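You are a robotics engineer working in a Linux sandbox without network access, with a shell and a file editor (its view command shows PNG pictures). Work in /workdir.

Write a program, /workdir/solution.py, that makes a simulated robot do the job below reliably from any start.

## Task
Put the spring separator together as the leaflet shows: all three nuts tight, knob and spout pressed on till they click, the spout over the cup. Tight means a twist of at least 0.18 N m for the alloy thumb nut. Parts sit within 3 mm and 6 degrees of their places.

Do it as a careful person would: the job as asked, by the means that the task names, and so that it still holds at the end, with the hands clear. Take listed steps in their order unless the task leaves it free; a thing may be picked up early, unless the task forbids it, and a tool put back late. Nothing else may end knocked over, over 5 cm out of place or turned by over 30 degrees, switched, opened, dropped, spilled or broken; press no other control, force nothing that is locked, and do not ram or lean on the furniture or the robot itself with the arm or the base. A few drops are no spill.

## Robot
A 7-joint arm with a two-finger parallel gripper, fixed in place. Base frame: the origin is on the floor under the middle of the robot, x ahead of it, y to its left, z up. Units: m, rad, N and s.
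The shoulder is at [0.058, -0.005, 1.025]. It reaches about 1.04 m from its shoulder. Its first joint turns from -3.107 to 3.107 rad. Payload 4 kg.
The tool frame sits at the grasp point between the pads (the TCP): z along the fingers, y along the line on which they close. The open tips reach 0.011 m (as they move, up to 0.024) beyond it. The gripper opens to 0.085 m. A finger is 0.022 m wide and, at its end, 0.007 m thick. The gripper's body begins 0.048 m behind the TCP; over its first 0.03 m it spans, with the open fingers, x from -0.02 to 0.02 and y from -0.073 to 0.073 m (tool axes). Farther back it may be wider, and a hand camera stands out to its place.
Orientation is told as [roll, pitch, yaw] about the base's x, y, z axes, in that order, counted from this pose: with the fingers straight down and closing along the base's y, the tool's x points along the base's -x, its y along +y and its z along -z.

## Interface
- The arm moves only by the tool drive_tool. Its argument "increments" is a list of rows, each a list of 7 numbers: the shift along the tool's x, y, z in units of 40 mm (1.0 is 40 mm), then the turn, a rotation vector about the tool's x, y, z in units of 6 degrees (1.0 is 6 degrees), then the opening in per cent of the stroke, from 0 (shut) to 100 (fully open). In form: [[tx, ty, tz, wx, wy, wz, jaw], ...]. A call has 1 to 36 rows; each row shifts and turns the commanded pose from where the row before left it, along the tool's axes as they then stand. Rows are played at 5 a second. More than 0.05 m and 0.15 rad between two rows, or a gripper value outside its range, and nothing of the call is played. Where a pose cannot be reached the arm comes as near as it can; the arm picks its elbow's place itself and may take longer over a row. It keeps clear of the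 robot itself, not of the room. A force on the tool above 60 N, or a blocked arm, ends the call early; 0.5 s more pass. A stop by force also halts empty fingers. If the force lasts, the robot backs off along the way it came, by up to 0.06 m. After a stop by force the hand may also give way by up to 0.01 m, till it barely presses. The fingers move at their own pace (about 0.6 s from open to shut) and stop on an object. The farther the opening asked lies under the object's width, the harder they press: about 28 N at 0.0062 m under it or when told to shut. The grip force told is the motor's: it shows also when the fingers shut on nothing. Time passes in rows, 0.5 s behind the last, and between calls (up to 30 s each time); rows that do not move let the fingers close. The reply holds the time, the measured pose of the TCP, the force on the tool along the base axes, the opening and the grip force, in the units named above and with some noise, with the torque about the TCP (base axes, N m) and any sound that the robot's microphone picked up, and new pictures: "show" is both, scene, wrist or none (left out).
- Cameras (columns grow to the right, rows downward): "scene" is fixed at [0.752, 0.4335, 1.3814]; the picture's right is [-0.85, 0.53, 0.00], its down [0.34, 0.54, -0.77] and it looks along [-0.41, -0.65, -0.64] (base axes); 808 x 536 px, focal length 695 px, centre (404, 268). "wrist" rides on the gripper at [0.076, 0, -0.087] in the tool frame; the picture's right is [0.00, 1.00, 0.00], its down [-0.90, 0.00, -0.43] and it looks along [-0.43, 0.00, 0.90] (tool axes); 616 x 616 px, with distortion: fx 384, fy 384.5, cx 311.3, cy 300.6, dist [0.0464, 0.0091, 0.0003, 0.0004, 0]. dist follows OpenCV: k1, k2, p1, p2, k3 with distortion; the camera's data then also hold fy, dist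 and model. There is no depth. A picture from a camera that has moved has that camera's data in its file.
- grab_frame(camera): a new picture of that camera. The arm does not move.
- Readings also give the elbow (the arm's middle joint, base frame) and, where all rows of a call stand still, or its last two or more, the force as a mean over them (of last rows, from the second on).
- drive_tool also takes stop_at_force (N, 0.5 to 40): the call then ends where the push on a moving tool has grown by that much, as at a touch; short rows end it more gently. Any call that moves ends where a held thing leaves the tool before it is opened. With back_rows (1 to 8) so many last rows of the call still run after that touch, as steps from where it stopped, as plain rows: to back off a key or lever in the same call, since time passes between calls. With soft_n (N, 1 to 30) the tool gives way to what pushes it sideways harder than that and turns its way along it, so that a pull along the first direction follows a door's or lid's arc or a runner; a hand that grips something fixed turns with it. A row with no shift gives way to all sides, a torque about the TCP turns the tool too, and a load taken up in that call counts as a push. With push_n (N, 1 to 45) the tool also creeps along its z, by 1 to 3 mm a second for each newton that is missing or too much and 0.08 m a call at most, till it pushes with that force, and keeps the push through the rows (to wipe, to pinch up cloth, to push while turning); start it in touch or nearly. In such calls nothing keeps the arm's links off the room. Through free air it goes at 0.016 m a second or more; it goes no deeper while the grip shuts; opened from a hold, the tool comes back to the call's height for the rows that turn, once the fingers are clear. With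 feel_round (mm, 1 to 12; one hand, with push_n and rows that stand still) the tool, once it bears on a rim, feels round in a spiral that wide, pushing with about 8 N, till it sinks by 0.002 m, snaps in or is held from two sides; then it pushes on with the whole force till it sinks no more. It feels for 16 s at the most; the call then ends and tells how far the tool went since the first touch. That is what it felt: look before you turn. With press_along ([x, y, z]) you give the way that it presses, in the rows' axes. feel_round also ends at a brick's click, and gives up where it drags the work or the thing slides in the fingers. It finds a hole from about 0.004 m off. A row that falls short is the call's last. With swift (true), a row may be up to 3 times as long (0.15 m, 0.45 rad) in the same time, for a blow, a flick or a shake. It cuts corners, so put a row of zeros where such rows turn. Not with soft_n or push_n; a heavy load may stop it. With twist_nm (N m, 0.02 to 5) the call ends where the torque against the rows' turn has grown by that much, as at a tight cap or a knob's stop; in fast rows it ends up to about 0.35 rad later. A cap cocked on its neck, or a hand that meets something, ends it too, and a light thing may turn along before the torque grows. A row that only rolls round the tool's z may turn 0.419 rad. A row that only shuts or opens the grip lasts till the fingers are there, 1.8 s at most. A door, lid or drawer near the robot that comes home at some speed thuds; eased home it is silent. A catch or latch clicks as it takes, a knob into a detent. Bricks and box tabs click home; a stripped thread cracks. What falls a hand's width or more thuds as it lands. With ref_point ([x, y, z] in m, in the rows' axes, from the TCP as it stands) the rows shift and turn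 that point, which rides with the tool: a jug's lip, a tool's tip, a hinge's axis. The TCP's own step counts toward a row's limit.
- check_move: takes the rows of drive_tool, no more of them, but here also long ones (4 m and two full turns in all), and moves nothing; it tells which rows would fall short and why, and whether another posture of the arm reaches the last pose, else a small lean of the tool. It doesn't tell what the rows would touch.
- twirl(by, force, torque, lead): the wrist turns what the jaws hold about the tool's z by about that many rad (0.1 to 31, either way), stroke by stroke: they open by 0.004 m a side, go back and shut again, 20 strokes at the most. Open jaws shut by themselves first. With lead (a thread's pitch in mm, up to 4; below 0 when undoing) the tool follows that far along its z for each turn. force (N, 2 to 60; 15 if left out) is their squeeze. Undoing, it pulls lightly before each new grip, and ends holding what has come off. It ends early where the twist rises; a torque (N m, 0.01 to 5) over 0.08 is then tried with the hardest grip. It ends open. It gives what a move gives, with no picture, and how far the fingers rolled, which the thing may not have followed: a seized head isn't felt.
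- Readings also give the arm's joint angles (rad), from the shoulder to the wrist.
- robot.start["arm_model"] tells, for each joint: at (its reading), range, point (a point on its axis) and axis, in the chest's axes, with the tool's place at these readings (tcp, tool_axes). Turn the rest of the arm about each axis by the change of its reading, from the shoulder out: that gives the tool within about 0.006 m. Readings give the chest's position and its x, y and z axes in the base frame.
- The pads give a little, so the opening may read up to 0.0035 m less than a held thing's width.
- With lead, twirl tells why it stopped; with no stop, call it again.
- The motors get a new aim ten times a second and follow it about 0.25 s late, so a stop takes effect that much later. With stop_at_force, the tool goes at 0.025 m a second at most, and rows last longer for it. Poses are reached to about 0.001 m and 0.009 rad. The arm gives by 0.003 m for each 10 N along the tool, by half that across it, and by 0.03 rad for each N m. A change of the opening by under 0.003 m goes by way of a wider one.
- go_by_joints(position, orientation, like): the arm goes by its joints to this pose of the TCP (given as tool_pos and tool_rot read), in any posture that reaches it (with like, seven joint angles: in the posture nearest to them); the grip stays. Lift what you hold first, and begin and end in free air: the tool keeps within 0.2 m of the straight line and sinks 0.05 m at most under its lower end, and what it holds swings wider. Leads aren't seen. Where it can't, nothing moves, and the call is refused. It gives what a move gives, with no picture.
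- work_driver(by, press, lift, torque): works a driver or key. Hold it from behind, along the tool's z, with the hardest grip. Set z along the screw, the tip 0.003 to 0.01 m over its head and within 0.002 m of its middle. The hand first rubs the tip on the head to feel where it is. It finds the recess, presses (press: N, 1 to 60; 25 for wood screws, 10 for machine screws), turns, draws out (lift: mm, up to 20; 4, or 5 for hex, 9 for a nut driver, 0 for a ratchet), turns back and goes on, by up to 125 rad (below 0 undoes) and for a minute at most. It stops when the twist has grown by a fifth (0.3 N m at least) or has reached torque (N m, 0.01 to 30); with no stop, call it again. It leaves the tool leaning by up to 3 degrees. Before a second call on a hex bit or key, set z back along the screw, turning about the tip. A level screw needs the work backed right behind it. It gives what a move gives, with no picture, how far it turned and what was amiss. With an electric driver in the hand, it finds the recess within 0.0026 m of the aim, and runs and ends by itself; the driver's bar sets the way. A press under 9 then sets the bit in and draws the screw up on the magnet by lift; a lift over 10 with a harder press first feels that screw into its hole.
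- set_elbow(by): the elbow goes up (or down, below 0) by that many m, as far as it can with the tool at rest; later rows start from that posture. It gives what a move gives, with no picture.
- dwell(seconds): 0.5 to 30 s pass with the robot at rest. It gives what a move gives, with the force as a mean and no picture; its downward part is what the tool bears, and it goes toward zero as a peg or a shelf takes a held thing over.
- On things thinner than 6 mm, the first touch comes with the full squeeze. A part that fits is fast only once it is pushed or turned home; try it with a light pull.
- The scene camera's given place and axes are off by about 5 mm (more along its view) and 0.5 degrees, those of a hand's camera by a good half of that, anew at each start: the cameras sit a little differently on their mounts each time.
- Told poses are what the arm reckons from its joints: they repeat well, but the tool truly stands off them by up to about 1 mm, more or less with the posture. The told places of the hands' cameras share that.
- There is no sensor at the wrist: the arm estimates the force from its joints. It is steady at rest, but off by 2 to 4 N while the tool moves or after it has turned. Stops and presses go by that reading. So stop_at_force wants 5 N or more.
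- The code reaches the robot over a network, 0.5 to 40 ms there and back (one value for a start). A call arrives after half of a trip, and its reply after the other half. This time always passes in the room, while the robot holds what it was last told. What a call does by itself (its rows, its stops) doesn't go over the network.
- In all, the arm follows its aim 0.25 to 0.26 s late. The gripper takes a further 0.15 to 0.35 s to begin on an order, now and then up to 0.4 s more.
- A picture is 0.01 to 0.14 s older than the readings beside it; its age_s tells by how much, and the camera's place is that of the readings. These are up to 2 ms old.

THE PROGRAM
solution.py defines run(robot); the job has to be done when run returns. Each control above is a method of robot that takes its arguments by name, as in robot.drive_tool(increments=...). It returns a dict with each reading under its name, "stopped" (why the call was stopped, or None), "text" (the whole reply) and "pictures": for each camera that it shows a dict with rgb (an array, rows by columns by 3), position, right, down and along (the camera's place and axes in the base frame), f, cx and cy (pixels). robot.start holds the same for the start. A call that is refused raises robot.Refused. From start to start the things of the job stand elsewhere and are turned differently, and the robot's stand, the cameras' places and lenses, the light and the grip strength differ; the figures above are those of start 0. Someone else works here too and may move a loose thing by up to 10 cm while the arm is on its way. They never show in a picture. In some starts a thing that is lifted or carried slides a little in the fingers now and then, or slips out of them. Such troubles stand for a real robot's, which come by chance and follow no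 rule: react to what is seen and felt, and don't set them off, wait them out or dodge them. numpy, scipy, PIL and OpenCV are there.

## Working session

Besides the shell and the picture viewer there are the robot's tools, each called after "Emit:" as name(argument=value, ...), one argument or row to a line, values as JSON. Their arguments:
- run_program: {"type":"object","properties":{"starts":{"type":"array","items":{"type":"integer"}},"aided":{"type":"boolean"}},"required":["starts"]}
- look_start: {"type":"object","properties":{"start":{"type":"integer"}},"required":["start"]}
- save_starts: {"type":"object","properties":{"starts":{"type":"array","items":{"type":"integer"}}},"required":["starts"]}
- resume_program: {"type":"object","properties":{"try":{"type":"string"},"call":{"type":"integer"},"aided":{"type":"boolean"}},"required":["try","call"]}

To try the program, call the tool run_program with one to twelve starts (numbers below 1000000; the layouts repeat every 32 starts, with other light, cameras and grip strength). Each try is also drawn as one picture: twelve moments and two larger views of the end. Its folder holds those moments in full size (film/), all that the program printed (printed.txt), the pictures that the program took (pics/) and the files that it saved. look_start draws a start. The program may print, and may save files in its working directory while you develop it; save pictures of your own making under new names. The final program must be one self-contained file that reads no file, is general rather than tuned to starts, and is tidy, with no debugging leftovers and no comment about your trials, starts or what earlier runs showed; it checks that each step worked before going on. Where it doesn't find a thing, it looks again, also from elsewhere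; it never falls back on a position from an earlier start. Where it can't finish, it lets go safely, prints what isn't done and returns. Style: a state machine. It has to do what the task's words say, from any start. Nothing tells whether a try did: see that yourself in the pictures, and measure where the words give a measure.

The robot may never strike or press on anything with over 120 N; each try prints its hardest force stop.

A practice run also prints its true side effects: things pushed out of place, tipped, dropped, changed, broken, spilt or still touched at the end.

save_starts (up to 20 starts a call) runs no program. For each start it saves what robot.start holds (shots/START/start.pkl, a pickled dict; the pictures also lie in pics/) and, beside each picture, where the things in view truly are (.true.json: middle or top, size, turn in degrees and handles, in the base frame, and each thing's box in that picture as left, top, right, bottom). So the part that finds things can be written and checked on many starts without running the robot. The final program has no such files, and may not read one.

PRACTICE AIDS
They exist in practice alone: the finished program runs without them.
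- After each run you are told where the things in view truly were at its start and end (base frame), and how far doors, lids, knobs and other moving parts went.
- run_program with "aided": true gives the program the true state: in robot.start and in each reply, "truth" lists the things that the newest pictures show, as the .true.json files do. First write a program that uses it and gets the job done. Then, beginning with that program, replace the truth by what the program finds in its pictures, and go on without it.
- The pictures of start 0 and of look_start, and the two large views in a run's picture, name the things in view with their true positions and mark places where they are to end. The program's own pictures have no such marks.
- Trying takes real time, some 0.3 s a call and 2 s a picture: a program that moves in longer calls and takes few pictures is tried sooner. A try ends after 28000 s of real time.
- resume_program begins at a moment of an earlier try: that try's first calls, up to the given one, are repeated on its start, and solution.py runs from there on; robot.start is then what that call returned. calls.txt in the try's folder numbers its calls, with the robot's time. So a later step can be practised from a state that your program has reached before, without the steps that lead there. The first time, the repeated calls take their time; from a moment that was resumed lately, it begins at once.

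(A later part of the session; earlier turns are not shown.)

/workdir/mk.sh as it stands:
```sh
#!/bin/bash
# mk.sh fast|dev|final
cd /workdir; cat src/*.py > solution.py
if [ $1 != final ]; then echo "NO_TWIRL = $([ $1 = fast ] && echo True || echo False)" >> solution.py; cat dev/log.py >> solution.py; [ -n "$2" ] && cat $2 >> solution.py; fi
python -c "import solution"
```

```bash
cd /workdir && cat src/10_geometry.py src/40_arm.py
```

```text
"""Puts the spring separator together in the order of its leaflet.

The file holds, in this order: frames, the shapes of the kit, vision, the arm, and the job,
which is a state machine. Lengths are in m, angles in rad, poses are 4 x 4 matrices.
"""
import re
from copy import copy
from dataclasses import dataclass, replace
from enum import Enum, auto
from functools import lru_cache
from itertools import islice, product

import cv2
import numpy as np
from numpy.linalg import inv, norm
from scipy.optimize import least_squares
from scipy.spatial import ConvexHull
from scipy.spatial.transform import Rotation

MM = 0.001
TABLE = 0.73
UP = np.array([0.0, 0.0, 1.0])


# ---------------------------------------------------------------------------- frames

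def frame(place=(0, 0, 0), turn=(0, 0, 0)):
    """The pose with this place and this rotation vector."""
    pose = np.eye(4)
    pose[:3, :3] = cv2.Rodrigues(np.array(turn, float))[0]
    pose[:3, 3] = place
    return pose


def flat(x=0.0, y=0.0, z=0.0, yaw=0.0):
    return frame((x, y, z), (0, 0, yaw))


def raised(pose, height, up=UP):
    return frame(height * up) @ pose


def turned(pose, turn, about=None):
    """The pose turned by a rotation vector in the room's axes, about a point or its origin."""
    about = pose[:3, 3] if about is None else about
    return frame(about, turn) @ frame(-about) @ pose


def apply(pose, points):
    return np.asarray(points, float) @ pose[:3, :3].T + pose[:3, 3]


def turn_of(pose):
    return Rotation.from_matrix(pose[:3, :3]).as_rotvec()


def yaw_of(pose):
    return np.arctan2(pose[1, 0], pose[0, 0])


def gap(a, b):
    """The level distance between two poses."""
    return norm(a[:2, 3] - b[:2, 3])


def tilt_of(pose):
    return np.arccos(np.clip(pose[2, 2], -1, 1))


def wrap(angle, period=2 * np.pi):
    return (angle + period / 2) % period - period / 2


def unit(vectors):
    return vectors / np.maximum(norm(vectors, axis=-1, keepdims=True), 1e-12)


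def swing(a, b):
    """The shortest rotation vector that takes direction a to direction b."""
    axis = np.cross(a, b)
    return unit(axis) * np.arctan2(norm(axis), np.dot(a, b))


def corners(xs, ys, zs):
    return np.array([[x, y, z] for x in xs for y in ys for z in zs], float)


# ---------------------------------------------------------------------------- the robot's build

SHOULDER = np.array([0.06, 0.0, 1.025])
UPPER_ARM, FOREARM, WRIST_TO_TCP = 0.421, 0.314, 0.3095
WRIST_REACH = (0.255, 0.727)
WRIST_BEND = 1.98
STROKE = 0.085
GIVE = 0.0003
AMPLE = 0.01
FINGERS_DOWN = frame(turn=(np.pi, 0, 0))
CAMERA_MOUNT = frame((0.0763, 0, -0.0867), (0, -0.4445, 0)) @ flat(yaw=np.pi / 2)


def hand_pose(place, heading):
    """Fingers straight down, with the camera standing out towards the heading."""
    return flat(*place, heading) @ FINGERS_DOWN


def bearing(place):
    return np.arctan2(place[1] - SHOULDER[1], place[0] - SHOULDER[0])


def lean_axis(place):
    """The axis about which the fingers turn to point away from the robot."""
    return np.array([np.sin(bearing(place)), -np.cos(bearing(place)), 0.0])


def lean_and_twist(pose):
    """The hand's lean (a rotation vector) and its heading, counted from the arm's own."""
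    lean = swing(-UP, pose[:3, 2])
    return lean, wrap(yaw_of(turned(pose, -lean)) - bearing(pose[:3, 3]))


def in_reach(pose, slack=0.0):
    span = norm(pose[:3, 3] - WRIST_TO_TCP * pose[:3, 2] - SHOULDER)
    return WRIST_REACH[0] - slack <= span <= WRIST_REACH[1] + slack


def wrist_bend(pose):
    """The angle between the forearm and the hand, with the elbow up."""
    wrist = pose[:3, 3] - WRIST_TO_TCP * pose[:3, 2] - SHOULDER
    along = np.clip((FOREARM ** 2 + wrist @ wrist - UPPER_ARM ** 2) / (2 * FOREARM * norm(wrist)), -1, 1)
    under = unit(np.cross(wrist, np.cross(wrist, UP)))
    return norm(swing(along * unit(wrist) + np.sqrt(1 - along ** 2) * under, pose[:3, 2]))


def leaned_into_reach(pose, slack=0.0):
    """The pose with the least lean added that lets the arm reach it."""
    for size in np.arange(0, 1.2, 0.01):
        for angle in (size, -size):
            leaned = turned(pose, angle * lean_axis(pose[:3, 3]))
            if in_reach(leaned, slack):
                return leaned
    return pose


def tip_depth(width):
    """How far the finger tips stand beyond the TCP at this opening."""
    return np.sqrt(0.0575 ** 2 - (width / 2 - 0.0057) ** 2) - 0.033


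def finger_blocks(width):
    """The fingers as convex blocks in the tool frame: pad, back, outer and inner link."""
    y, z = width / 2 / MM, tip_depth(width) / MM
    outlines = (
        (11, [(y, z), (y + 8, z), (y + 8, z - 38), (y, z - 38)]),
        (8, [(y + 8, z - 4), (y + 14, z - 10), (y + 18, z - 34), (y + 8, z - 38)]),
        (11, [(y + 17, z - 34), (y + 31, z - 47), (70, -66), (70, -90), (y + 8, z - 55)]),
        (20, [(y + 1, z - 39), (y + 13, z - 39), (22, -82), (6, -76)]))
    return [np.array([[x, side * a, b] for x in (-half, half) for a, b in outline]) * MM
            for half, outline in outlines for side in (1, -1)]


HAND_BLOCKS = [corners(*spans) * MM for spans in (
    ((-30, 30), (-36, 36), (-85, -63)),
    ((-42, 42), (-42, 42), (-200, -85)),
    ((-42, 42), (-42, 42), (-330, -200)),
    ((-68, -40), (-26, 26), (-140, -85)),
    ((40, 104), (-23, 23), (-122, -76)),
    ((40, 75), (-47, 47), (-185, -140)))]

ROBOT_COLUMN = corners((-0.05, 0.06, 0.12), (-0.06, 0, 0.06), np.arange(TABLE, 1.1, 0.02))


@lru_cache
def hand_faces(width):
    return [np.unique(ConvexHull(block).equations.round(9), axis=0)
            for block in finger_blocks(width) + HAND_BLOCKS]


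def hang(tool, width):
    """How far the hand's lowest point lies under the TCP."""
    return -(np.vstack(finger_blocks(width) + HAND_BLOCKS) @ tool[2, :3]).min()


def way_out(tool):
    """The way that the open hand leaves a part: straight up, unless a pad lies under the part."""
    return -tool[:3, 2] if abs(tool[2, 1]) > 0.15 else UP


def clearance(tool, width, obstacles):
    """About how far the hand stays from these points as it comes down to this pose."""
    lowest, middle = tool[2, 3] - hang(tool, width), apply(tool, (0, 0, -0.12))
    if lowest < TABLE + MM:
        return -np.inf
    near = obstacles[(obstacles[:, 2] > lowest) & (norm(obstacles[:, :2] - middle[:2], axis=1) < 0.2)]
    local = apply(inv(tool), np.vstack([near, near - 0.02 * UP]))
    local = local[norm(local[:, :2], axis=1) < np.minimum(0.08 - local[:, 2], 0.125)]
    return min((faces[:, :3] @ local.T + faces[:, 3:]).max(axis=0).min(initial=AMPLE)
               for faces in hand_faces(width))


def merit(tool, width, obstacles, least=0.002):
    """How good a pose is for the hand to work at; None where it cannot, or has too little room."""
    if tool[2, 2] > 0.1 or not (in_reach(tool) and in_reach(raised(tool, 0.04, way_out(tool)))):
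        return None
    lean, twist = lean_and_twist(tool)
    if abs(twist) > 2.8 or wrist_bend(tool) > WRIST_BEND:
        return None
    room = clearance(tool, width, obstacles)
    return room - 0.0005 * twist ** 2 - 0.1 * max(norm(lean) - 0.7, 0) ** 2 if room > least else None


def watching(spot, heading, height=0.44, lean=0.3):
    """The hand pose at which the camera looks down on a spot, with the fingers beside it."""
    pose = turned(hand_pose(spot, heading), lean * lean_axis(spot))
    camera = pose @ CAMERA_MOUNT
    sight = camera[:3, :3] @ (0, -0.25, 1.0)
    return frame(spot + sight * height / sight[2] - camera[:3, 3]) @ pose


# ---------------------------------------------------------------------------- the arm

class Trouble(Exception):
    """A step did not go as it should."""


class Arm:
    """Moves the tool by poses. `pose` is the measured one, `aim` the commanded one.

    clicked: a part was heard to snap home, and was not heard to pop out since.
    """

    def __init__(self, robot):
        self.robot = robot
        self.mount, self.table_tint = CAMERA_MOUNT, None
        self.clicked = False
        self.read(robot.start)
        self.aim, self.jaw = self.pose, min(self.width, STROKE)

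    def read(self, reply):
        turn = Rotation.from_euler("xyz", reply["tool_rot"]).as_rotvec()
        self.pose = frame(reply["tool_pos"], turn) @ hand_pose((0, 0, 0), np.pi)
        self.width, self.joints, self.load = reply["gripper_width"], reply["joint angles"], reply["force"][2]
        for sound in re.findall("snap|click|pop", str(reply.get("heard"))):
            self.clicked = sound != "pop"
        return reply["stopped"]

    def look(self):
        picture = self.robot.grab_frame(camera="wrist")["pictures"]["wrist"]
        view = View(picture, self.pose @ self.mount, self.table_tint)
        return view.without(finger_blocks(self.width) + HAND_BLOCKS[:1], self.pose)

    def look_from_outside(self):
        picture = self.robot.grab_frame(camera="scene")["pictures"]["scene"]
        camera = frame(picture["position"])
        camera[:3, :3] = np.column_stack([picture[axis] for axis in ("right", "down", "along")])
        return View(picture, camera)

    def follow(self, poses, **options):
        """Drives through the poses, one row each. Gives the reason of a stop, or None."""
        for first in range(0, len(poses), 36):
            rows = []
            for pose in poses[first:first + 36]:
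                step, self.aim = inv(self.aim) @ pose, pose
                rows.append(np.r_[step[:3, 3] / 0.04, np.degrees(turn_of(step)) / 6,
                                  100 * min(self.jaw / STROKE, 1)].tolist())
            stop = self.read(self.robot.drive_tool(increments=rows, **options))
            if stop:
                self.aim = self.pose
                return stop
        return None

    @staticmethod
    def path(start, goal, stride):
        """Poses on the line to the goal. The wrist turns the way that its joint allows, and
        the hand leans where the arm would not reach otherwise."""
        (lean0, twist0), (lean1, twist1) = lean_and_twist(start), lean_and_twist(goal)
        shift = goal[:3, 3] - start[:3, 3]
        sweep = abs(wrap(bearing(goal[:3, 3]) - bearing(start[:3, 3])))
        turn = abs(twist1 - twist0) + norm(lean1 - lean0) + sweep
        count = int(np.ceil(max(norm(shift) / stride, turn / 0.13, 1) - 1e-6))
        while True:
            poses = [start]
            for part in np.arange(1, count + 1) / count:
                place = start[:3, 3] + part * shift
                upright = hand_pose(place, bearing(place) + twist0 + part * (twist1 - twist0))
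                poses.append(leaned_into_reach(turned(upright, lean0 + part * (lean1 - lean0)), 0.004))
            turns = [norm(turn_of(inv(a) @ b)) for a, b in zip(poses, poses[1:])]
            if max(turns) < 0.145 or count > 100:
                return poses[1:]
            count += 2

    def move(self, *goals, stride=0.035):
        """Goes through free air by way of the goals."""
        for goal in goals:
            for _ in range(4):
                poses = self.path(self.aim, goal, stride)
                stop = self.follow(poses + poses[-1:])
                if stop and "left the tool" in stop:
                    raise Trouble("the part slipped out of the fingers")
                if not stop and not self.is_at(poses[-1]):
                    self.follow([self.aim] * 3)
                if self.is_at(poses[-1]):
                    break
                self.aim = self.pose
                if stop and "force" in stop:
                    raise Trouble("the hand met something on its way")
            else:
                raise Trouble("the arm did not reach its goal")

    def is_at(self, pose):
        miss = inv(pose) @ self.pose
        return norm(miss[:3, 3]) < 0.003 and norm(turn_of(miss)) < 0.02

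    def is_wound_up(self):
        """Whether the shoulder has turned far from the line to the hand."""
        return abs(self.joints[0] - bearing(self.pose[:3, 3])) > 1.5

    def settle(self, goal, point=(0, 0, 0), tolerance=0.0003):
        """Trims the aim by the measured pose till a point of the tool is where the goal has it."""
        for slack in np.arange(1, 3, 0.2):
            miss, twist = apply(self.pose, point) - apply(goal, point), turn_of(self.pose @ inv(goal))
            if max(norm(miss[:2]) / tolerance, abs(miss[2]) / 0.0007, norm(twist) / 0.006) < slack:
                return
            self.aim = frame(0.7 * miss) @ turned(goal, 0.7 * twist, apply(goal, point))
            self.follow([goal])

    def lower(self, depth, stride=0.002, up=UP):
        """Goes straight down by this much, or till it touches. Tells whether it touched."""
        start, count = self.aim, max(int(np.ceil(depth / stride)), 1)
        stop = self.follow([raised(start, -depth * row / count, up) for row in range(1, count + 1)],
                           stop_at_force=6)
        if stop and "measured" not in stop:
            self.aim = raised(start, (self.pose - start)[:3, 3] @ up, up)
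        return bool(stop)

    def push(self, force, **options):
        """Presses straight down with this force, then eases off."""
        down = (self.aim[:3, :3].T @ -UP).tolist()
        self.follow([self.aim] * 6, push_n=force, press_along=down, **options)
        self.aim = self.pose
        for _ in range(4):
            if self.load > 3:
                self.aim = raised(self.pose, -self.load * GIVE)
                self.follow([self.pose] * 2)

    def grip(self, opening):
        self.jaw = opening
        self.follow([self.aim] * 2)

    def twirl(self, angle, torque, pitch):
        """Gives the reason of a stop or None, and how far the fingers rolled. They end open."""
        reply = self.robot.twirl(by=angle, force=15, torque=torque, lead=pitch)
        stop = self.read(reply)
        self.aim, self.jaw = self.pose, self.width
        return stop, abs(reply.get("fingers rolled", angle))

    def jump(self, goal):
        """Goes by the joints to the goal, with the elbow straight up over the arm's line."""
        place, (_, twist) = goal[:3, 3], lean_and_twist(goal)
        turn = Rotation.from_matrix((goal @ inv(hand_pose((0, 0, 0), np.pi)))[:3, :3])
        like = [float(bearing(place)), 0.5, 0.0, 1.3, 0.0, 1.3, float(twist)]
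        self.read(self.robot.go_by_joints(position=place.tolist(), like=like,
                                          orientation=turn.as_euler("xyz").tolist()))
        self.aim = goal if self.is_at(goal) else self.pose
```

```bash
cd /workdir && cat src/20_shapes.py src/30_vision.py
```

```text
# ---------------------------------------------------------------------------- the shapes of the kit
# Shapes are written in mm in each thing's own frame, whose origin lies under it on the table.
# A curve is an array of rows (point, tangent).

def ring(radius, z, x=0.0, y=0.0, count=40):
    """A level circle; one of negative radius runs clockwise, as round a hole."""
    angle = np.arange(count) * 2 * np.pi / count
    out = np.c_[np.cos(angle), np.sin(angle), 0 * angle]
    return np.c_[(abs(radius) * out + (x, y, z)) * MM, np.sign(radius) * np.cross(UP, out)]


def line(start, end, count=16):
    points = np.linspace(start, end, count + 2)[1:-1] * MM
    return np.c_[points, np.tile(unit(points[-1] - points[0]), (count, 1))]


def rectangle(x0, x1, half, z, count=16):
    """A level rectangle; one with x0 over x1 runs clockwise."""
    ends = [(x0, -half, z), (x1, -half, z), (x1, half, z), (x0, half, z)]
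    return np.vstack([line(ends[i - 1], ends[i], count) for i in range(4)])


def bend(x, z, radius, first):
    """An upright quarter circle that begins at the angle `first`."""
    angle = first + np.linspace(0, np.pi / 2, 8)
    cos, sin = np.cos(angle), np.sin(angle)
    return np.c_[np.c_[x + radius * cos, 0 * cos, z + radius * sin] * MM, -sin, 0 * cos, cos]


COOL, WARM, LIGHT, DARK, BLUE = (1, 0), (-1, 0), (0, 0.5), (0, -0.5), (1, -0.35)
ALL, FAR, NEAR = 0, -1, 1


def edge(curve, tone, side=ALL, bulge=0.0):
    """A curve that shows as an edge, with the tone on its left and seen on this side of the thing.
    With a bulge it is the middle of a tube of that radius, and the edge is the tube's flank."""
    return np.c_[curve, np.tile((*tone, side, bulge * MM), (len(curve), 1))]


def tube(curve, tone, radius):
    return np.vstack([edge(curve * (1, 1, 1, way, way, way), tone, ALL, radius) for way in (1, -1)])


def slab(x0, x1, half, z, step=7):
    """Points all over a level rectangle."""
    return corners(np.linspace(x0, x1, int((x1 - x0) / step) + 2),
                   np.linspace(-half, half, int(2 * half / step) + 2), [z]) * MM


def column(radius, z0, z1, x=0.0, y=0.0):
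    """Points all round an upright cylinder."""
    return np.vstack([ring(radius, z, x, y, count=int(radius) + 8)[:, :3]
                      for z in np.linspace(z0, z1, int((z1 - z0) / 15) + 2)])


@dataclass(eq=False)
class Thing:
    """What a thing looks like and what room it takes.

    colour: bounds on log(red / green), log(blue / green) and log(green), less the table's.
    skin and around: level curves that lie on that colour, and round the thing.
    period: the turn after which it is the same again, 0 for a round thing.
    """
    name: str
    colour: tuple
    skin: np.ndarray
    around: np.ndarray
    edges: list
    body: list
    period: float = 0.0

    def outline(self, eye):
        """The edges as seen from an eye in the thing's frame: rows (point, tangent, tone)."""
        rows = np.vstack(self.edges)
        sight = eye - rows[:, :3]
        facing = np.sign(np.sum(np.cross(rows[:, 3:6], UP) * sight, axis=1))
        rows[:, :3] += rows[:, 9:] * unit(np.cross(rows[:, 3:6], sight))
        return rows[rows[:, 8] * facing >= 0, :8]

    @property
    def radius(self):
        return norm(np.vstack(self.body)[:, :2], axis=1).max()

    def yaws(self, step):
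        return np.arange(0, max(self.period, step) - 1e-6, step)

    def points(self, pose):
        return apply(pose, np.vstack(self.body))


class SteppedBase(Thing):
    def outline(self, eye):
        """Leaves out what the block hides of the plate."""
        rows = super().outline(eye)
        sight = eye - rows[:, :3]
        behind = rows[:, 0] + sight[:, 0] * (0.063 - rows[:, 2]) / sight[:, 2] > -0.058
        return rows[(rows[:, 2] > 0.05) | ~behind]


TABLE_COLOUR = ((-0.04, 0.06), (-0.1, 0.045), (-1.2, 0.7))

BASE = SteppedBase(
    "base", ((-0.9, -0.15), (0.15, 0.8), (-2, 0.4)), rectangle(-120, 48, 66, 35),
    rectangle(-155, 80, 100, 35),
    [edge(rectangle(-54.7, 54.7, 74.7, 60.1, 20)[20:], BLUE, FAR),
     edge(np.delete(rectangle(-129.9, -58, 74.8, 10.85, 20), range(40, 60), axis=0), BLUE, FAR),
     edge(ring(42.6, 66, count=60), BLUE), edge(ring(-46.35, 67.8, count=60), BLUE),
     edge(ring(23, 19.1, -95), BLUE), edge(ring(-26.35, 19, -95), BLUE)],
    [slab(-55, 55, 75, 62), slab(-55, 55, 75, 35), slab(-130, -55, 75, 12), column(46, 69, 69),
     column(26, 20, 20, -95), column(4, 62, 103), column(3, 62, 146, 0, 60),
     column(3, 62, 146, 0, -60)], 2 * np.pi)

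LEAFLET = Thing(
    "leaflet", ((-0.5, 0), (0.05, 0.6), (-1.5, 0.9)), rectangle(4, 16, 204, 0, 30),
    rectangle(-7, 25, 222, 0, 30), [],
    [apply(frame(turn=(0, -1.12, 0)), slab(0, 297, 215, 0, 10)), slab(0, 190, 215, 4, 15)],
    2 * np.pi)

COLLAR = Thing(
    "collar", ((-0.12, 0.32), (-1.25, -0.24), (-1.2, 0.9)), ring(9.5, 9), ring(22, 9),
    [edge(ring(11.9, 10), WARM, FAR), edge(ring(11.7, 0), WARM, NEAR),
     edge(ring(-6.1, 9.6, count=24), WARM, FAR)], [column(12, 0, 10)])

ROTOR = Thing(
    "rotor", ((0.3, 0.85), (-1.2, -0.08), (-1.2, 0.5)), ring(29, 4), ring(44, 4),
    [edge(ring(35, 3), WARM, FAR), edge(ring(35, 0), WARM, NEAR),
     edge(rectangle(-11.4, 11.4, 11.4, 20, 10), LIGHT), edge(rectangle(4.7, -4.7, 4.7, 20, 5), LIGHT)],
    [np.vstack([column(35, 0, 10), column(22, 10, 10)]), slab(-11.5, 11.5, 11.5, 20)], np.pi / 2)

NUT = Thing(
    "nut", ((-0.22, -0.01), (0.06, 0.36), (-0.6, 0.9)), ring(8.5, 15), ring(23, 15),
    [edge(ring(12.85, 15), COOL), edge(ring(-3.6, 14.8, count=20), LIGHT)], [column(13, 0, 15)])

DRUM = Thing(
    "drum", ((-0.22, -0.035), (0.03, 0.24), (-0.6, 0.45)), ring(40.5, 40), ring(70, 40),
    [edge(ring(42, 65, count=60), COOL, FAR), edge(ring(-39, 65, count=60), COOL, FAR),
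     edge(ring(42, 0), COOL, NEAR), edge(ring(-39, 0), COOL, NEAR)], [column(42, 0, 65)])

COVER = Thing(
    "cover", ((-0.14, -0.01), (0.05, 0.28), (-0.25, 0.9)), rectangle(-40, 40, 68, 6),
    rectangle(-53, 53, 81, 6),
    [edge(rectangle(-45, 45, 73, 6), LIGHT), edge(ring(-3.4, 6, 0, 60, 16), LIGHT),
     edge(ring(-3.4, 6, 0, -60, 16), LIGHT), edge(ring(-7.25, 6, -23, 0, 24), LIGHT),
     edge(ring(-10.45, 23.3, 16, 0, 24), LIGHT)], [slab(-45, 45, 73, 6), column(16, 6, 24, 16)],
    2 * np.pi)

CUP = Thing(
    "cup", ((0.55, 2.5), (-0.2, 0.45), (-3, 0.2)), ring(20, 58), ring(50, 58),
    [edge(ring(26, 61.5, count=60), WARM, FAR), edge(ring(-24.5, 62, count=60), LIGHT, FAR)],
    [np.vstack([column(26, 40, 62), column(22, 0, 25)])])

KNOB = Thing(
    "knob", ((-0.2, 0.05), (0.02, 0.36), (-2.5, -0.35)), ring(7, 17), ring(23, 17),
    [edge(ring(10.5, 17.3, count=60), DARK, FAR), edge(ring(10.8, 0.3), DARK, NEAR)],
    [column(11, 0, 18)])

SPOUT_LINE = np.vstack([bend(-17, 34, 17, 0), line((-17, 0, 51), (-55, 0, 51), 12),
                        bend(-55, 34, 17, np.pi / 2)])
SPOUT = Thing(
    "spout", ((-0.22, -0.01), (0.08, 0.36), (-1.4, 0.2)), rectangle(-70, -2, 4, 50),
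    rectangle(-95, 25, 20, 50), [tube(SPOUT_LINE, COOL, 9), edge(ring(10.5, 20, count=24), COOL, NEAR)],
    [column(10, 6, 48), column(9, 22, 48, -72), slab(-66, -6, 8, 58)], 2 * np.pi)

FUNNEL = Thing(
    "funnel", ((0.02, 0.4), (-2.6, -0.6), (-1.6, 0.6)), ring(22, 55), ring(40, 55),
    [edge(ring(28, 56, count=60), WARM, FAR), edge(ring(-25.3, 56, count=60), LIGHT, FAR)],
    [np.vstack([column(28, 50, 56), column(18, 38, 38), column(10, 6, 25)])])

HOLDER_BODY = slab(-87, 97, 26, 18)


class Fallen:
    """A thing as it looks from any side, for when it has been dropped.

    turns: the rotation vectors, in degrees, of the ways in which it can come to rest.
    section: for a round thing, the corners (radius, z) of a cut through its wall.
    lies, rests: the poses in which it may be found, and in which it may be put down.
    """

    def __init__(self, thing, turns=(), section=(), edges=()):
        self.thing, self.section = replace(thing, edges=thing.edges + list(edges)), section
        self.period = thing.period
        self.body = np.vstack([ring(radius, z, count=12)[:, :3] for radius, z in section] or thing.body)
        self.lies = [self.resting(frame(turn=np.radians(turn))) for turn in ((0, 0, 0), *turns)]
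        sides = [self.resting(frame(turn=(0, way * np.pi / 2, 0))) for way in (1, -1) if section]
        self.rests = self.lies + sides

    def points(self, pose):
        return apply(pose, self.body)

    def middle(self, pose):
        return self.points(pose).mean(axis=0)

    def resting(self, pose):
        """The pose, shifted so that the thing lies on the level 0 with its middle over the origin."""
        return flat(*-self.middle(pose)[:2], -self.points(pose)[:, 2].min()) @ pose

    def outline(self, eye):
        """Its rims and flanks, less what it hides itself."""
        if not self.section:
            return self.thing.outline(eye)
        curves, spacing = [], max(self.section)[0] / 7
        for (r0, z0), (r1, z1) in zip(self.section, np.roll(self.section, 1, axis=0)):
            curves.append(ring(r0, z0, count=int(2 * np.pi * r0 / spacing)))
            flank = (r0 * MM + (r1 - r0) / (z1 - z0 or 1e-9) * (eye[2] - z0 * MM)) / norm(eye[:2])
            for side in (1, -1) if abs(flank) < 1 else ():
                angle = np.arctan2(eye[1], eye[0]) + side * np.arccos(flank)
                ends = [(r * np.cos(angle), r * np.sin(angle), z) for r, z in ((r0, z0), (r1, z1))]
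                curves.append(line(*ends, count=int(abs(z1 - z0) / spacing) + 1))
        rows = np.vstack(curves)
        rays = rows[:, None, :3] / MM + unit(eye - rows[:, None, :3]) * np.arange(1, 16 * spacing)[:, None]
        wall = cv2.fillPoly(np.zeros((330, 150), np.uint8), [np.int32(np.multiply(self.section, 5))], 1)
        cells = 5 * np.dstack([np.hypot(rays[..., 0], rays[..., 1]), rays[..., 2]])
        hidden = sample(cv2.erode(wall, None), cells).any(axis=1)
        return edge(rows[~hidden], LIGHT)[:, :8]


SIDE, TOP = (0, 90, 0), (0, 180, 0)
FALLEN = {thing: Fallen(thing, *looks) for thing, *looks in (
    (COLLAR, [SIDE], [(6.1, 0), (11.9, 0), (11.9, 10), (6.1, 10)]),
    (NUT, [SIDE, TOP], [(3.5, 0), (7.5, 0), (7.5, 5), (12.85, 5), (12.85, 15), (3.5, 15)]),
    (CUP, [SIDE, TOP], [(0, 0), (20.6, 0), (26, 62), (24.5, 62), (19.3, 2), (0, 2)]),
    (KNOB, [SIDE, TOP], [(3.5, 12), (3.5, 0), (11, 0), (10.3, 17.7), (0, 18), (0, 12)]),
    (FUNNEL, [(0, 65, 0), TOP], [(7, 6), (10, 6), (10, 22), (13.5, 22), (28, 46), (28, 56),
                                 (25.3, 56), (25.3, 46), (7, 22)]),
    (SPOUT, [(92, 0, 0), (-92, 0, 0)], [],
     [tube(line((0, 0, 6), (0, 0, 18), 6), COOL, 7), tube(line((-72, 0, 18), (-72, 0, 34), 6), COOL, 9),
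      edge(ring(7, 6, count=16), COOL), edge(ring(9, 18, -72, count=16), COOL)]),
    (ROTOR,), (DRUM,), (COVER,))}


# ---------------------------------------------------------------------------- vision

def sample(image, pixels):
    """The image's values at these pixels, zero outside it."""
    spots = np.clip(pixels, -9, 9999).astype(np.float32).reshape(len(pixels), -1, 2)
    return cv2.remap(image, spots, None, cv2.INTER_LINEAR).reshape(pixels.shape[:-1] + image.shape[2:])


class View:
    """One picture with its camera.

    clear: 1 where nothing known stands in the way.
    colours: as in Thing.colour. tones: coolness and lightness, which are 0 and 1 on the table.
    """

    def __init__(self, picture, camera, table_tint=None):
        self.camera = camera
        self.lens = np.array([[picture["f"], 0, picture["cx"]],
                              [0, picture.get("fy", picture["f"]), picture["cy"]], [0, 0, 1.0]])
        self.distortion = np.array(picture.get("dist", np.zeros(5)), float)
        self.rgb = np.asarray(picture["rgb"], np.float32)
        self.clear = np.zeros(self.rgb.shape[:2], np.float32)
        self.clear[3:-3, 3:-3] = 1
        red, green, blue = np.moveaxis(np.log(cv2.blur(self.rgb, (3, 3)) + 8), 2, 0)
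        colours = np.dstack([red - green, blue - green, green])
        some = colours[::4, ::4].reshape(-1, 3)
        if table_tint is not None:
            apart = norm(some[:, :2] - table_tint, axis=1)
            some = some[apart <= max(0.06, np.percentile(apart, 3))]
        self.table = np.median(some, axis=0)
        self.colours = colours - self.table
        even = (self.rgb + 8) / np.exp(self.table[2] + np.insert(self.table[:2], 1, 0))
        self.tones = np.dstack([even[..., 2] - even[..., 0], even.mean(axis=2)])

    @property
    def eye(self):
        return self.camera[:3, 3]

    def project(self, points):
        local = (np.asarray(points) - self.eye) @ self.camera[:3, :3]
        depth = np.maximum(local[..., 2], 0.01)
        x, y = np.clip(local[..., 0] / depth, -4, 4), np.clip(local[..., 1] / depth, -4, 4)
        k1, k2, p1, p2, k3 = self.distortion
        r2 = x * x + y * y
        gain = 1 + r2 * (k1 + r2 * (k2 + r2 * k3))
        bent = np.stack([x * gain + 2 * p1 * x * y + p2 * (r2 + 2 * x * x),
                         y * gain + 2 * p2 * x * y + p1 * (r2 + 2 * y * y)], axis=-1)
        return bent * np.diag(self.lens)[:2] + self.lens[:2, 2]

    def on_level(self, pixel, z):
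        """Where the ray of a pixel meets the level z."""
        x, y = cv2.undistortPoints(np.array([[pixel]], float), self.lens, self.distortion)[0, 0]
        ray = self.camera[:3, :3] @ (x, y, 1.0)
        return self.eye + ray * (z - self.eye[2]) / min(ray[2], -0.05)

    def without(self, blocks, pose):
        """The view with what these convex blocks cover left out."""
        view = copy(self)
        view.clear = self.clear.copy()
        for block in blocks:
            hull = cv2.convexHull(self.project(apply(pose, block)).round().astype(np.int32))
            cv2.fillConvexPoly(view.clear, hull, 0)
            cv2.polylines(view.clear, [hull], True, 0, 5)
        return view

    def shows(self, colour):
        low, high = np.array(colour, float).T
        return cv2.inRange(self.colours, low, high) * self.clear / 255

    def outline(self, thing, pose):
        return thing.outline(apply(inv(pose), self.eye))

    def trace(self, outline, pose):
        """The pixels of an outline, and there the directions along it and to its right."""
        pixels = self.project(apply(pose, outline[:, :3]))
        along = unit(self.project(apply(pose, outline[:, :3] + 1e-4 * outline[:, 3:6])) - pixels)
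        return pixels, along, np.c_[-along[:, 1], along[:, 0]]


def contrast(fall, tone, any_tone):
    """How far the tones fall across an edge, in the way of its own tone or in any."""
    return np.hypot(fall[..., 0], fall[..., 1] / 2) if any_tone else np.sum(fall * tone, axis=-1)


class Match:
    """For each point of a thing's outline, the sharpest edge of its tone within reach (pixels)."""

    def __init__(self, view, thing, pose, reach, any_tone=False):
        outline = view.outline(thing, pose)
        pixels, along, across = view.trace(outline, pose)
        shifts = np.arange(-reach - 1, reach + 1.01, 0.25)
        spots = (pixels[:, None, None] + shifts[:, None, None] * across[:, None, None]
                 + np.arange(-1.5, 2)[:, None] * along[:, None, None])
        profile = sample(view.tones, spots).mean(axis=2)
        fall = contrast(profile[:, :-8] - profile[:, 8:], outline[:, None, 6:], any_tone)
        peak = fall.argmax(axis=1)
        inner = np.clip(peak, 1, fall.shape[1] - 2)
        before, top, after = (fall[np.arange(len(peak)), inner + k] for k in (-1, 0, 1))
        fraction = 0.5 * (before - after) / np.minimum(before - 2 * top + after, -1e-6)
        shift = shifts[inner + 4] + 0.25 * np.clip(fraction, -1, 1)
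        visible = sample(view.clear, pixels) > 0.99
        found = visible & (peak == inner) & (top > 0.025)
        self.view, self.visible = view, visible.sum()
        self.points, self.across = outline[found, :3], across[found]
        self.pixels = (pixels + shift[:, None] * across)[found]

    def misfit(self, pose):
        return np.sum((self.view.project(apply(pose, self.points)) - self.pixels) * self.across, axis=1)


def misfits(matches, pose):
    return np.concatenate([match.misfit(pose) for match in matches])


def share(matches, pose):
    """The share of the visible outline that lies on its edges."""
    return np.sum(np.abs(misfits(matches, pose)) < 1.2) / max(sum(match.visible for match in matches), 30)


def solve(residuals, spreads):
    """The change that makes the residuals small; each number is expected within its spread."""
    return least_squares(lambda change: np.r_[residuals(change), 0.3 * change / spreads],
                         np.zeros(len(spreads)), x_scale=MM, loss="soft_l1", f_scale=0.3, max_nfev=25).x


STANDING = np.array([0.01, 0.01, 0, 0, 0, 0.1])
TUMBLED = np.array([0.01, 0.01, 0.01, 0.05, 0.05, 0.05])
IN_FINGERS = np.array([0, 0.0005, 0.003, 0, 0.05, 0])


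def fit(views, thing, pose, freedom=STANDING, axes=None, reaches=(3, 2), any_tone=False):
    """Fits a thing to its edges. Gives its pose and the share of its outline that agrees.

    freedom: how far it may shift along, and turn about, its own axes or those of the pose `axes`.
    """
    def moved(change):
        full = np.zeros(6)
        full[freedom > 0] = change
        pivot = pose if axes is None else axes
        return pivot @ frame(full[:3], full[3:]) @ inv(pivot) @ pose

    if axes is None and not thing.period:
        freedom = freedom * (1, 1, 1, 1, 1, 0)
    for reach in reaches:
        matches = [Match(view, thing, pose, reach, any_tone) for view in views]
        pose = moved(solve(lambda change: misfits(matches, moved(change)), freedom[freedom > 0]))
    return pose, share(matches, pose)


def snap(view, thing, poses, spread, any_tone=False):
    """Of these poses, each shifted by up to `spread` on its level, the one best on its edges,
    with its score."""
    middle = thing.points(poses[0]).mean(axis=0)
    reach = int(spread * view.lens[0, 0] / norm(middle - view.eye)) + 1
    steps = np.linspace(-reach, reach, min(2 * reach + 1, 25))
    shifts = corners(steps, steps, [0])[:, :2]
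    tones, best = cv2.blur(view.tones, (2, 2)), []
    for pose in poses:
        outline = view.outline(thing, pose)
        pixels, _, across = view.trace(outline, pose)
        spots = pixels + shifts[:, None] + 0.5
        fall = sample(tones, spots - 1.3 * across) - sample(tones, spots + 1.3 * across)
        sharpness = np.tanh(contrast(fall, outline[:, 6:], any_tone) / 0.1)
        scores = np.mean(sharpness * sample(view.clear, spots), axis=1)
        best.append((scores.max(), pose, shifts[scores.argmax()]))
    score, pose, shift = max(best, key=lambda entry: entry[0])
    return frame(view.on_level(view.project(middle) + shift, middle[2]) - middle) @ pose, score


def level_grid(middle, half_side, step, z):
    ticks = np.arange(-half_side, half_side, step)
    return np.dstack([*np.meshgrid(middle[0] + ticks, middle[1] + ticks), np.full((len(ticks),) * 2, z)])


def seen_from_above(views, thing, grid):
    """The shares of the views that show the thing's colour at each grid point, and the table's."""
    layers = sum(sample(np.dstack([view.shows(thing.colour), view.shows(TABLE_COLOUR), view.clear]),
                        view.project(grid)) for view in views)
    return (layers[..., k] / np.maximum(layers[..., 2], 1) for k in (0, 1))


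def patches(views, thing, middle, span, yaws, count):
    """Poses within `span` of the middle where the thing's colour lies amid the table's."""
    step, half_side = 0.003, span + norm(thing.around[:, :2], axis=1).max()
    grid = level_grid(middle, half_side, step, TABLE + thing.skin[0, 2])
    own, table = seen_from_above(views, thing, grid)

    def mean_on(layer, curve, yaw):
        cells = np.round(apply(flat(yaw=yaw), curve[:, :3])[:, :2] / step).astype(int)
        half = np.abs(cells).max()
        kernel = np.zeros((2 * half + 1,) * 2, np.float32)
        np.add.at(kernel, (cells[:, 1] + half, cells[:, 0] + half), 1 / len(cells))
        return cv2.filter2D(layer, -1, kernel, borderType=cv2.BORDER_CONSTANT)

    scores = np.array([mean_on(own, thing.skin, yaw) ** 2 * mean_on(1 + table - own, thing.around, yaw)
                       for yaw in yaws])
    best = scores.max(axis=0) * (norm(grid[..., :2] - middle[:2], axis=2) < span)
    poses = []
    while len(poses) < count and best.max() > 0.35:
        row, col = np.unravel_index(best.argmax(), best.shape)
        poses.append(flat(*grid[row, col, :2], TABLE, yaws[scores[:, row, col].argmax()]))
        cv2.circle(best, (int(col), int(row)), 7, 0, -1)
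    return poses


def find(view, thing, middle, span):
    """Where the thing may stand on the table: (pose, share of its outline seen), the best first."""
    near = np.arange(-3, 4) * np.pi / 60
    choices = [near, near + np.pi] if thing.period > np.pi else [thing.yaws(np.pi / 60)]
    sightings = []
    for patch in patches([view], thing, middle, span, thing.yaws(np.pi / 18), 6):
        pivot = apply(patch, thing.skin[:, :3].mean(axis=0))
        for turns in choices:
            rough, _ = snap(view, thing, [turned(patch, yaw * UP, pivot) for yaw in turns], 0.012)
            pose, quality = fit([view], thing, rough)
            in_view = sample(view.clear, view.project(thing.points(pose))).mean()
            sightings.append((pose, quality * min(1, in_view / 0.7)))
    return sorted(sightings, key=lambda sighting: -sighting[1])


def find_fallen(views, fallen, supports):
    """How a dropped thing may lie on one of these points: (pose, share of its outline seen),
    first the pose that explains the most."""
    sightings, tinted = [], [view.shows(fallen.thing.colour) for view in views]
    for lie in fallen.lies:
        yaws = fallen.thing.yaws(np.pi / 18) if abs(lie[2, 2]) > 0.9 else np.arange(18) * np.pi / 9
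        turns = [flat(yaw=yaw) @ lie for yaw in yaws]
        inner = np.array([fallen.points(turn) * (0.7, 0.7, 1) for turn in turns]) + supports[:, None, None]
        rough = []
        for view, tint in zip(views, tinted):
            shares = sample(tint, view.project(inner)).mean(axis=2)
            for spot, row in zip(supports, shares):
                poses = [frame(spot) @ turn for turn, part in zip(turns, row) if part > 0.05 + 0.6 * shares.max()]
                rough += [snap(view, fallen, poses, 0.009, any_tone=True)] if poses else []
        rough.sort(key=lambda entry: -entry[1])
        for pose, _ in rough[:8]:
            for start in (pose, turned(pose, np.pi * UP, fallen.middle(pose)))[:len(yaws)]:
                sightings.append(fit(views, fallen, start, TUMBLED, reaches=(8, 5, 3, 2), any_tone=True))
    return sorted(sightings, key=lambda sighting: (0.5 - sighting[1])
                  * sum(len(view.outline(fallen, sighting[0])) for view in views))


def levelled(views, fallen, pose, quality):
    """The pose set quite upright, if the views agree with that about as well."""
    upright = turned(pose, swing(pose[:3, 2], UP), fallen.middle(pose))
    upright, agreed = fit(views, fallen, upright, STANDING + (0, 0, 0.003, 0, 0, 0), any_tone=True)
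    return upright if tilt_of(pose) < 0.15 and agreed > quality - 0.06 else pose


def bareness(view, spot, radius):
    """The shares of a disc on the table in which the view shows the table, and something else."""
    disc = np.vstack([ring(part * radius / MM, 0)[:, :3] for part in (0.3, 0.65, 1)]) + spot
    table, clear = (sample(layer, view.project(disc)).mean() for layer in (view.shows(TABLE_COLOUR), view.clear))
    return table, clear - table


def blue_spots(view):
    """Where the large blue patches of a view lie over the table, the largest first."""
    mask = (view.colours[..., 1] - view.colours[..., 0] > 0.34) * view.clear
    mask = cv2.morphologyEx(mask.astype(np.uint8), cv2.MORPH_CLOSE, np.ones((7, 7), np.uint8))
    _, _, stats, middles = cv2.connectedComponentsWithStats(mask)
    areas = stats[:, cv2.CC_STAT_AREA]
    spots = [view.on_level(middles[label], TABLE + 0.04)
             for label in 1 + np.argsort(-areas[1:]) if areas[label] > 1000]
    return [spot for spot in spots if 0.25 < norm(spot[:2]) < 1.0]


def calibrate(views, tools, base, mount):
    """Fits the base's pose and the wrist camera's mount to views taken from these tool poses."""
    def place_cameras(change):
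        for view, tool in zip(views, tools):
            view.camera = tool @ mount @ frame(change[:3], change[3:])

    def residuals(change):
        place_cameras(change[3:])
        return misfits(matches, base @ flat(change[0], change[1], 0, change[2]))

    for reach in (12, 8, 5, 3, 2):
        matches = [Match(view, BASE, base, reach) for view in views]
        best = solve(residuals, np.full(9, 0.01))
        base, mount = base @ flat(best[0], best[1], 0, best[2]), mount @ frame(best[3:6], best[6:])
        place_cameras(np.zeros(6))
    return base, mount, share(matches, base)
```

```bash
cd /workdir && ls runs | tail -12; grep -n -A22 'INJECTED' runs/016_start21*/trace.txt | cut -c1-220 | head -50
```

```text
015_start5
015_start7
016_start1
016_start11
016_start14
016_start17
016_start19
016_start21
016_start4
016_start6
016_start8
016_start9
43:PRINT carry: INJECTED DROP collar
44-== recover collar on the spindle call 36
45-37 drive incr=2 t 75.5 [0.6351, 0.2402, 0.8725] [-0.002, 0.004, -2.618] F [-0.7, 2.3, -0.4] w 0.035 0 q [0.2, -0.6, 0.5, -0.1] <[-0.5  0.3 75.5] tilt 0>  
46-38 drive incr=5 t 77.1 [0.6356, 0.2404, 0.903] [-0.002, 0.004, -2.618] F [-0.4, 2.8, -0.6] w 0.035 0 q [0.2, -0.6, 0.4, -0.1]   
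47-== survey collar on the spindle call 38
48-39 drive incr=3 t 78.7 [0.6351, 0.2398, 0.9549] [-0.007, 0.002, -2.62] F [-1.1, 0.4, -1.3] w 0.0851 0 q [0.2, -0.6, 0.4, -0.1]   
49-40 drive incr=12 t 81.7 [0.4741, 0.3385, 1.0692] [-0.199, 0.231, 3.119] F [-1.5, 2.3, -1.2] w 0.0851 0 q [0.3, -0.6, 0.3, -0.9]   
50-41 LOOK 11 real 107
51-42 drive incr=7 t 83.7 [0.6767, 0.3288, 1.0624] [-0.223, 0.389, 3.094] F [-0.8, 3.0, -0.1] w 0.0851 0 q [0.3, -0.5, 0.4, -0.7]   
52-43 LOOK 12 real 110
53-44 drive incr=10 t 86.3 [0.6571, 0.02, 1.0592] [-0.017, 0.447, 3.134] F [-1.2, 2.6, 0.0] w 0.0851 0 q [-0.3, -0.5, 0.3, -0.3]   
54-45 LOOK 13 real 112
55-46 drive incr=7 t 88.3 [0.4487, 0.0046, 1.064] [-0.007, 0.302, 3.138] F [-0.7, -0.1, 0.3] w 0.0851 0 q [-0.5, -0.5, -0.0, -0.0]   
56-47 LOOK 14 real 114
57-48 drive incr=26 t 94.2 [0.5742, 0.2752, 0.9542] [-0.005, -0.002, 1.248] F [-0.9, 0.4, -0.1] w 0.0851 0 q [0.4, -0.3, 0.2, -2.5]   
58-49 drive incr=3 t 95.3 [0.5738, 0.2748, 0.9142] [-0.004, -0.002, 1.25] F [-1.2, 0.0, -1.0] w 0.0851 0 q [0.4, -0.2, 0.2, -2.5]   
59-50 LOOK 15 real 119
60-51 drive incr=13 t 98.5 [0.6156, 0.2946, 0.9143] [0.004, 0.0, 2.745] F [-0.5, 1.2, 0.0] w 0.0851 0 q [0.3, -0.6, 0.5, -1.1]   
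61-52 LOOK 16 real 121
62-53 drive incr=16 t 102.3 [0.6542, 0.2039, 0.9138] [0.002, 0.002, -1.934] F [-1.9, 1.8, -0.3] w 0.0851 0 q [0.0, -0.9, 0.7, 0.5]   
63-54 LOOK 17 real 124 [0.635, 0.24, 0.797] yaw 91.0 tilt 0 z [0.792, 0.802] in tool [ 26.7 -31.  116.8]
64-55 drive incr=13 t 105.6 [0.6119, 0.1873, 0.9146] [0.003, -0.002, -0.438] F [-1.0, -0.6, -0.9] w 0.0851 0 q [-0.1, -1.2, 0.9, 1.8]   
65-56 LOOK 18 real 127
--
384:PRINT carry: INJECTED DROP cup
385-== recover cup in its ring call 279
386-280 drive incr=2 t 418.7 [0.6372, 0.2249, 1.0009] [-0.005, 0.087, -2.885] F [-1.6, 0.2, -0.1] w 0.0631 0 q [0.1, -0.8, 0.6, -0.4] <[-613.5  -55.3  882.2] tilt 85>  
387-281 drive incr=5 t 420.2 [0.6377, 0.2247, 1.0315] [-0.005, 0.087, -2.885] F [-0.7, -2.3, -0.5] w 0.0631 0 q [0.1, -0.8, 0.6, -0.4]   
388-== survey cup in its ring call 281
389-282 drive incr=10 t 422.8 [0.4735, 0.338, 1.0706] [-0.197, 0.227, 3.119] F [0.3, -1.3, 0.1] w 0.0851 0 q [0.1, -0.9, 0.5, -1.0]   
390-283 LOOK 60 real 473
391-284 drive incr=7 t 424.8 [0.676, 0.3296, 1.0628] [-0.229, 0.389, 3.098] F [-0.8, 0.1, -1.4] w 0.0851 0 q [0.2, -0.8, 0.6, -0.8]   
392-285 LOOK 61 real 476
393-286 drive incr=10 t 427.4 [0.6583, 0.0201, 1.0595] [-0.016, 0.445, 3.14] F [0.2, -1.0, 0.6] w 0.0851 0 q [-0.5, -0.9, 0.6, -0.4]   
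394-287 LOOK 62 real 480
395-288 drive incr=7 t 429.4 [0.4501, 0.0039, 1.0651] [-0.004, 0.302, 3.142] F [0.3, -0.2, -1.5] w 0.0851 0 q [-1.1, -1.1, 0.0, -0.0]   
396-289 LOOK 63 real 485
397-290 drive incr=26 t 435.2 [0.5731, 0.2745, 0.9598] [-0.006, 0.004, 1.251] F [-0.1, -1.6, 0.5] w 0.0851 0 q [0.3, -0.5, 0.3, -2.6]   
398-291 LOOK 64 real 490
399-292 drive incr=13 t 438.4 [0.6152, 0.2943, 0.96] [0.002, -0.002, 2.751] F [-0.3, 0.0, -0.1] w 0.0851 0 q [0.2, -0.8, 0.6, -1.1]   
400-293 LOOK 65 real 494
401-294 drive incr=16 t 442.3 [0.6548, 0.2039, 0.9604] [-0.005, 0.0, -1.935] F [-0.8, -1.2, 0.1] w 0.0851 0 q [0.0, -1.0, 0.8, 0.5]   
402-295 LOOK 66 real 500
403-296 drive incr=13 t 445.5 [0.612, 0.1862, 0.96] [0.004, 0.002, -0.434] F [0.4, -1.6, -0.8] w 0.0851 0 q [-0.1, -1.3, 1.0, 1.8]   
404-297 LOOK 67 real 504
405-298 drive incr=23 t 456.8 [0.5383, 0.2395, 0.9552] [0.002, 0.058, -2.878] F [-0.7, -0.5, -0.6] w 0.0631 0 q [0.0, -0.8, 0.6, -0.6]   
406-299 drive incr=4 t 458.1 [0.5385, 0.2397, 0.8819] [0.002, 0.058, -2.876] F [0.4, -0.1, -1.1] w 0.0631 0 q [0.0, -0.8, 0.6, -0.7]   
```

Emit:
run_program(
  starts=[1,4],
  aided=true,
)

```text
start 1: the program crashed; ended at 135 s after 63 calls; force stops 0; side effects: none; picture: runs/017_start1/film.png
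truly, at the start (base frame, m): brass collar middle [0.411, 0.381, 0.735], turned -31.0 degrees; orange rotor middle [0.37, 0.197, 0.74], turned 43.0 degrees; clear drum middle [0.445, 0.468, 0.762], turned 177.0 degrees; white drum cover middle [0.498, -0.066, 0.742], turned -97.0 degrees; yellow inlet funnel middle [0.685, 0.11, 0.761], turned 90.0 degrees; red catch cup middle [0.659, 0.422, 0.761], turned 132.0 degrees; alloy thumb nut middle [0.535, 0.392, 0.737], turned 6.0 degrees; alloy thumb nut middle [0.695, 0.211, 0.737], turned -55.0 degrees; alloy thumb nut middle [0.758, -0.043, 0.737], turned -79.0 degrees; grey outlet spout middle [0.685, -0.001, 0.765], turned 0.0 degrees; black speed knob middle [0.378, 0.09, 0.739], turned 109.0 degrees; blue separator base middle [0.547, 0.24, 0.803], turned -90.0 degrees
truly, at the end (base frame, m): brass collar middle [0.411, 0.381, 0.735], turned -31.0 degrees; orange rotor middle [0.37, 0.197, 0.74], turned 43.0 degrees; clear drum middle [0.445, 0.468, 0.762], turned 177.0 degrees; white drum cover middle [0.498, -0.066, 0.742], turned -97.0 degrees; yellow inlet funnel middle [0.685, 0.11, 0.761], turned 90.0 degrees; red catch cup middle [0.659, 0.423, 0.761], turned 133.0 degrees; alloy thumb nut middle [0.535, 0.392, 0.737], turned 6.0 degrees; alloy thumb nut middle [0.695, 0.211, 0.737], turned -55.0 degrees; alloy thumb nut middle [0.758, -0.043, 0.737], turned -79.0 degrees; grey outlet spout middle [0.685, -0.001, 0.765], turned 0.0 degrees; black speed knob middle [0.378, 0.09, 0.739], turned 109.0 degrees; blue separator base middle [0.547, 0.24, 0.803], turned -90.0 degrees; spring separator leaflet middle [0.836, 0.276, 0.863], turned -92.0 degrees; funnel and spout holder middle [0.685,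 0.04, 0.739], turned -90.0 degrees
carry: INJECTED DROP cup
Traceback (most recent call last):
  File "solution.py", line 1723, in run
    job.run()
    ~~~~~~~^^
  File "solution.py", line 1051, in run
    state = getattr(self, state.name.lower())()
  File "solution.py", line 1678, in g
    held = self.held; _TAG[0] = name; _w('==', name, self.todo[0].label if self.todo else '', 'call', _N[0]); r = f(self)
                                                                                                                  ~^^^^^^
  File "solution.py", line 1461, in examine
    part = levelled(views, fallen, *sightings[0])
  File "solution.py", line 695, in levelled
    upright, agreed = fit(views, fallen, upright, STANDING + (0, 0, 0.003, 0, 0, 0), any_tone=True)
                      ~~~^^^^^^^^^^^^^^^^^^^^^^^^^^^^^^^^^^^^^^^^^^^^^^^^^^^^^^^^^^^^^^^^^^^^^^^^^^
  File "solution.py", line 1665, in fit
    R = _JOB[0].arm.pose[:3, :3]; _w('   FIT', who, thing.name, 'q %.2f' % q, 'd(tool)', (p[:3, 3] - pose[:3, 3]) @ R * 1000, 'deg', np.degrees(turn_of(p @ inv(pose)) @ R))
                                                    ^^^^^^^^^^
AttributeError: 'Fallen' object has no attribute 'name'

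start 4: the program crashed; ended at 130 s after 63 calls; force stops 0; side effects: none; picture: runs/017_start4/film.png
truly, at the start (base frame, m): brass collar middle [0.617, 0.353, 0.735], turned 147.0 degrees; orange rotor middle [0.396, 0.431, 0.74], turned 159.0 degrees; clear drum middle [0.728, 0.476, 0.762], turned -164.0 degrees; white drum cover middle [0.542, -0.149, 0.742], turned 169.0 degrees; yellow inlet funnel middle [0.646, 0.094, 0.761], turned 98.0 degrees; red catch cup middle [0.539, 0.379, 0.761], turned -75.0 degrees; alloy thumb nut middle [0.48, 0.021, 0.737], turned -28.0 degrees; alloy thumb nut middle [0.768, 0.278, 0.737], turned 77.0 degrees; alloy thumb nut middle [0.459, 0.205, 0.737], turned -47.0 degrees; grey outlet spout middle [0.662, -0.016, 0.765], turned 8.0 degrees; black speed knob middle [0.774, 0.027, 0.739], turned -15.0 degrees; funnel and spout holder middle [0.656, 0.024, 0.739], turned -82.0 degrees; blue separator base middle [0.598, 0.24, 0.803], turned -90.0 degrees
truly, at the end (base frame, m): brass collar middle [0.617, 0.353, 0.735], turned 147.0 degrees; orange rotor middle [0.396, 0.431, 0.74], turned 159.0 degrees; clear drum middle [0.728, 0.476, 0.762], turned -164.0 degrees; white drum cover middle [0.542, -0.149, 0.742], turned 169.0 degrees; yellow inlet funnel middle [0.646, 0.094, 0.761], turned 98.0 degrees; red catch cup middle [0.539, 0.379, 0.761], turned -77.0 degrees; alloy thumb nut middle [0.48, 0.021, 0.737], turned -28.0 degrees; alloy thumb nut middle [0.768, 0.278, 0.737], turned 77.0 degrees; alloy thumb nut middle [0.459, 0.205, 0.737], turned -47.0 degrees; grey outlet spout middle [0.662, -0.016, 0.765], turned 8.0 degrees; black speed knob middle [0.774, 0.027, 0.739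], turned -15.0 degrees; blue separator base middle [0.598, 0.24, 0.803], turned -90.0 degrees; funnel and spout holder middle [0.656, 0.024, 0.739], turned -82.0 degrees; spring separator leaflet middle [0.936, 0.249, 0.863], turned -88.0 degrees
carry: INJECTED DROP cup
Traceback (most recent call last):
  File "solution.py", line 1723, in run
    job.run()
    ~~~~~~~^^
  File "solution.py", line 1051, in run
    state = getattr(self, state.name.lower())()
  File "solution.py", line 1678, in g
    held = self.held; _TAG[0] = name; _w('==', name, self.todo[0].label if self.todo else '', 'call', _N[0]); r = f(self)
                                                                                                                  ~^^^^^^
  File "solution.py", line 1461, in examine
    part = levelled(views, fallen, *sightings[0])
  File "solution.py", line 695, in levelled
    upright, agreed = fit(views, fallen, upright, STANDING + (0, 0, 0.003, 0, 0, 0), any_tone=True)
                      ~~~^^^^^^^^^^^^^^^^^^^^^^^^^^^^^^^^^^^^^^^^^^^^^^^^^^^^^^^^^^^^^^^^^^^^^^^^^^
  File "solution.py", line 1665, in fit
    R = _JOB[0].arm.pose[:3, :3]; _w('   FIT', who, thing.name, 'q %.2f' % q, 'd(tool)', (p[:3, 3] - pose[:3, 3]) @ R * 1000, 'deg', np.degrees(turn_of(p @ inv(pose)) @ R))
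                                                    ^^^^^^^^^^
AttributeError: 'Fallen' object has no attribute 'name'
```

```bash
cd /workdir && sed -i "s/who, thing.name, 'q/who, getattr(thing, 'name', ''), 'q/" dev/log.py && ./mk.sh fast dev/x_fault.py; python -m pyflakes solution.py 2>&1 | head
```

```text
python3.13: No module named pyflakes
```

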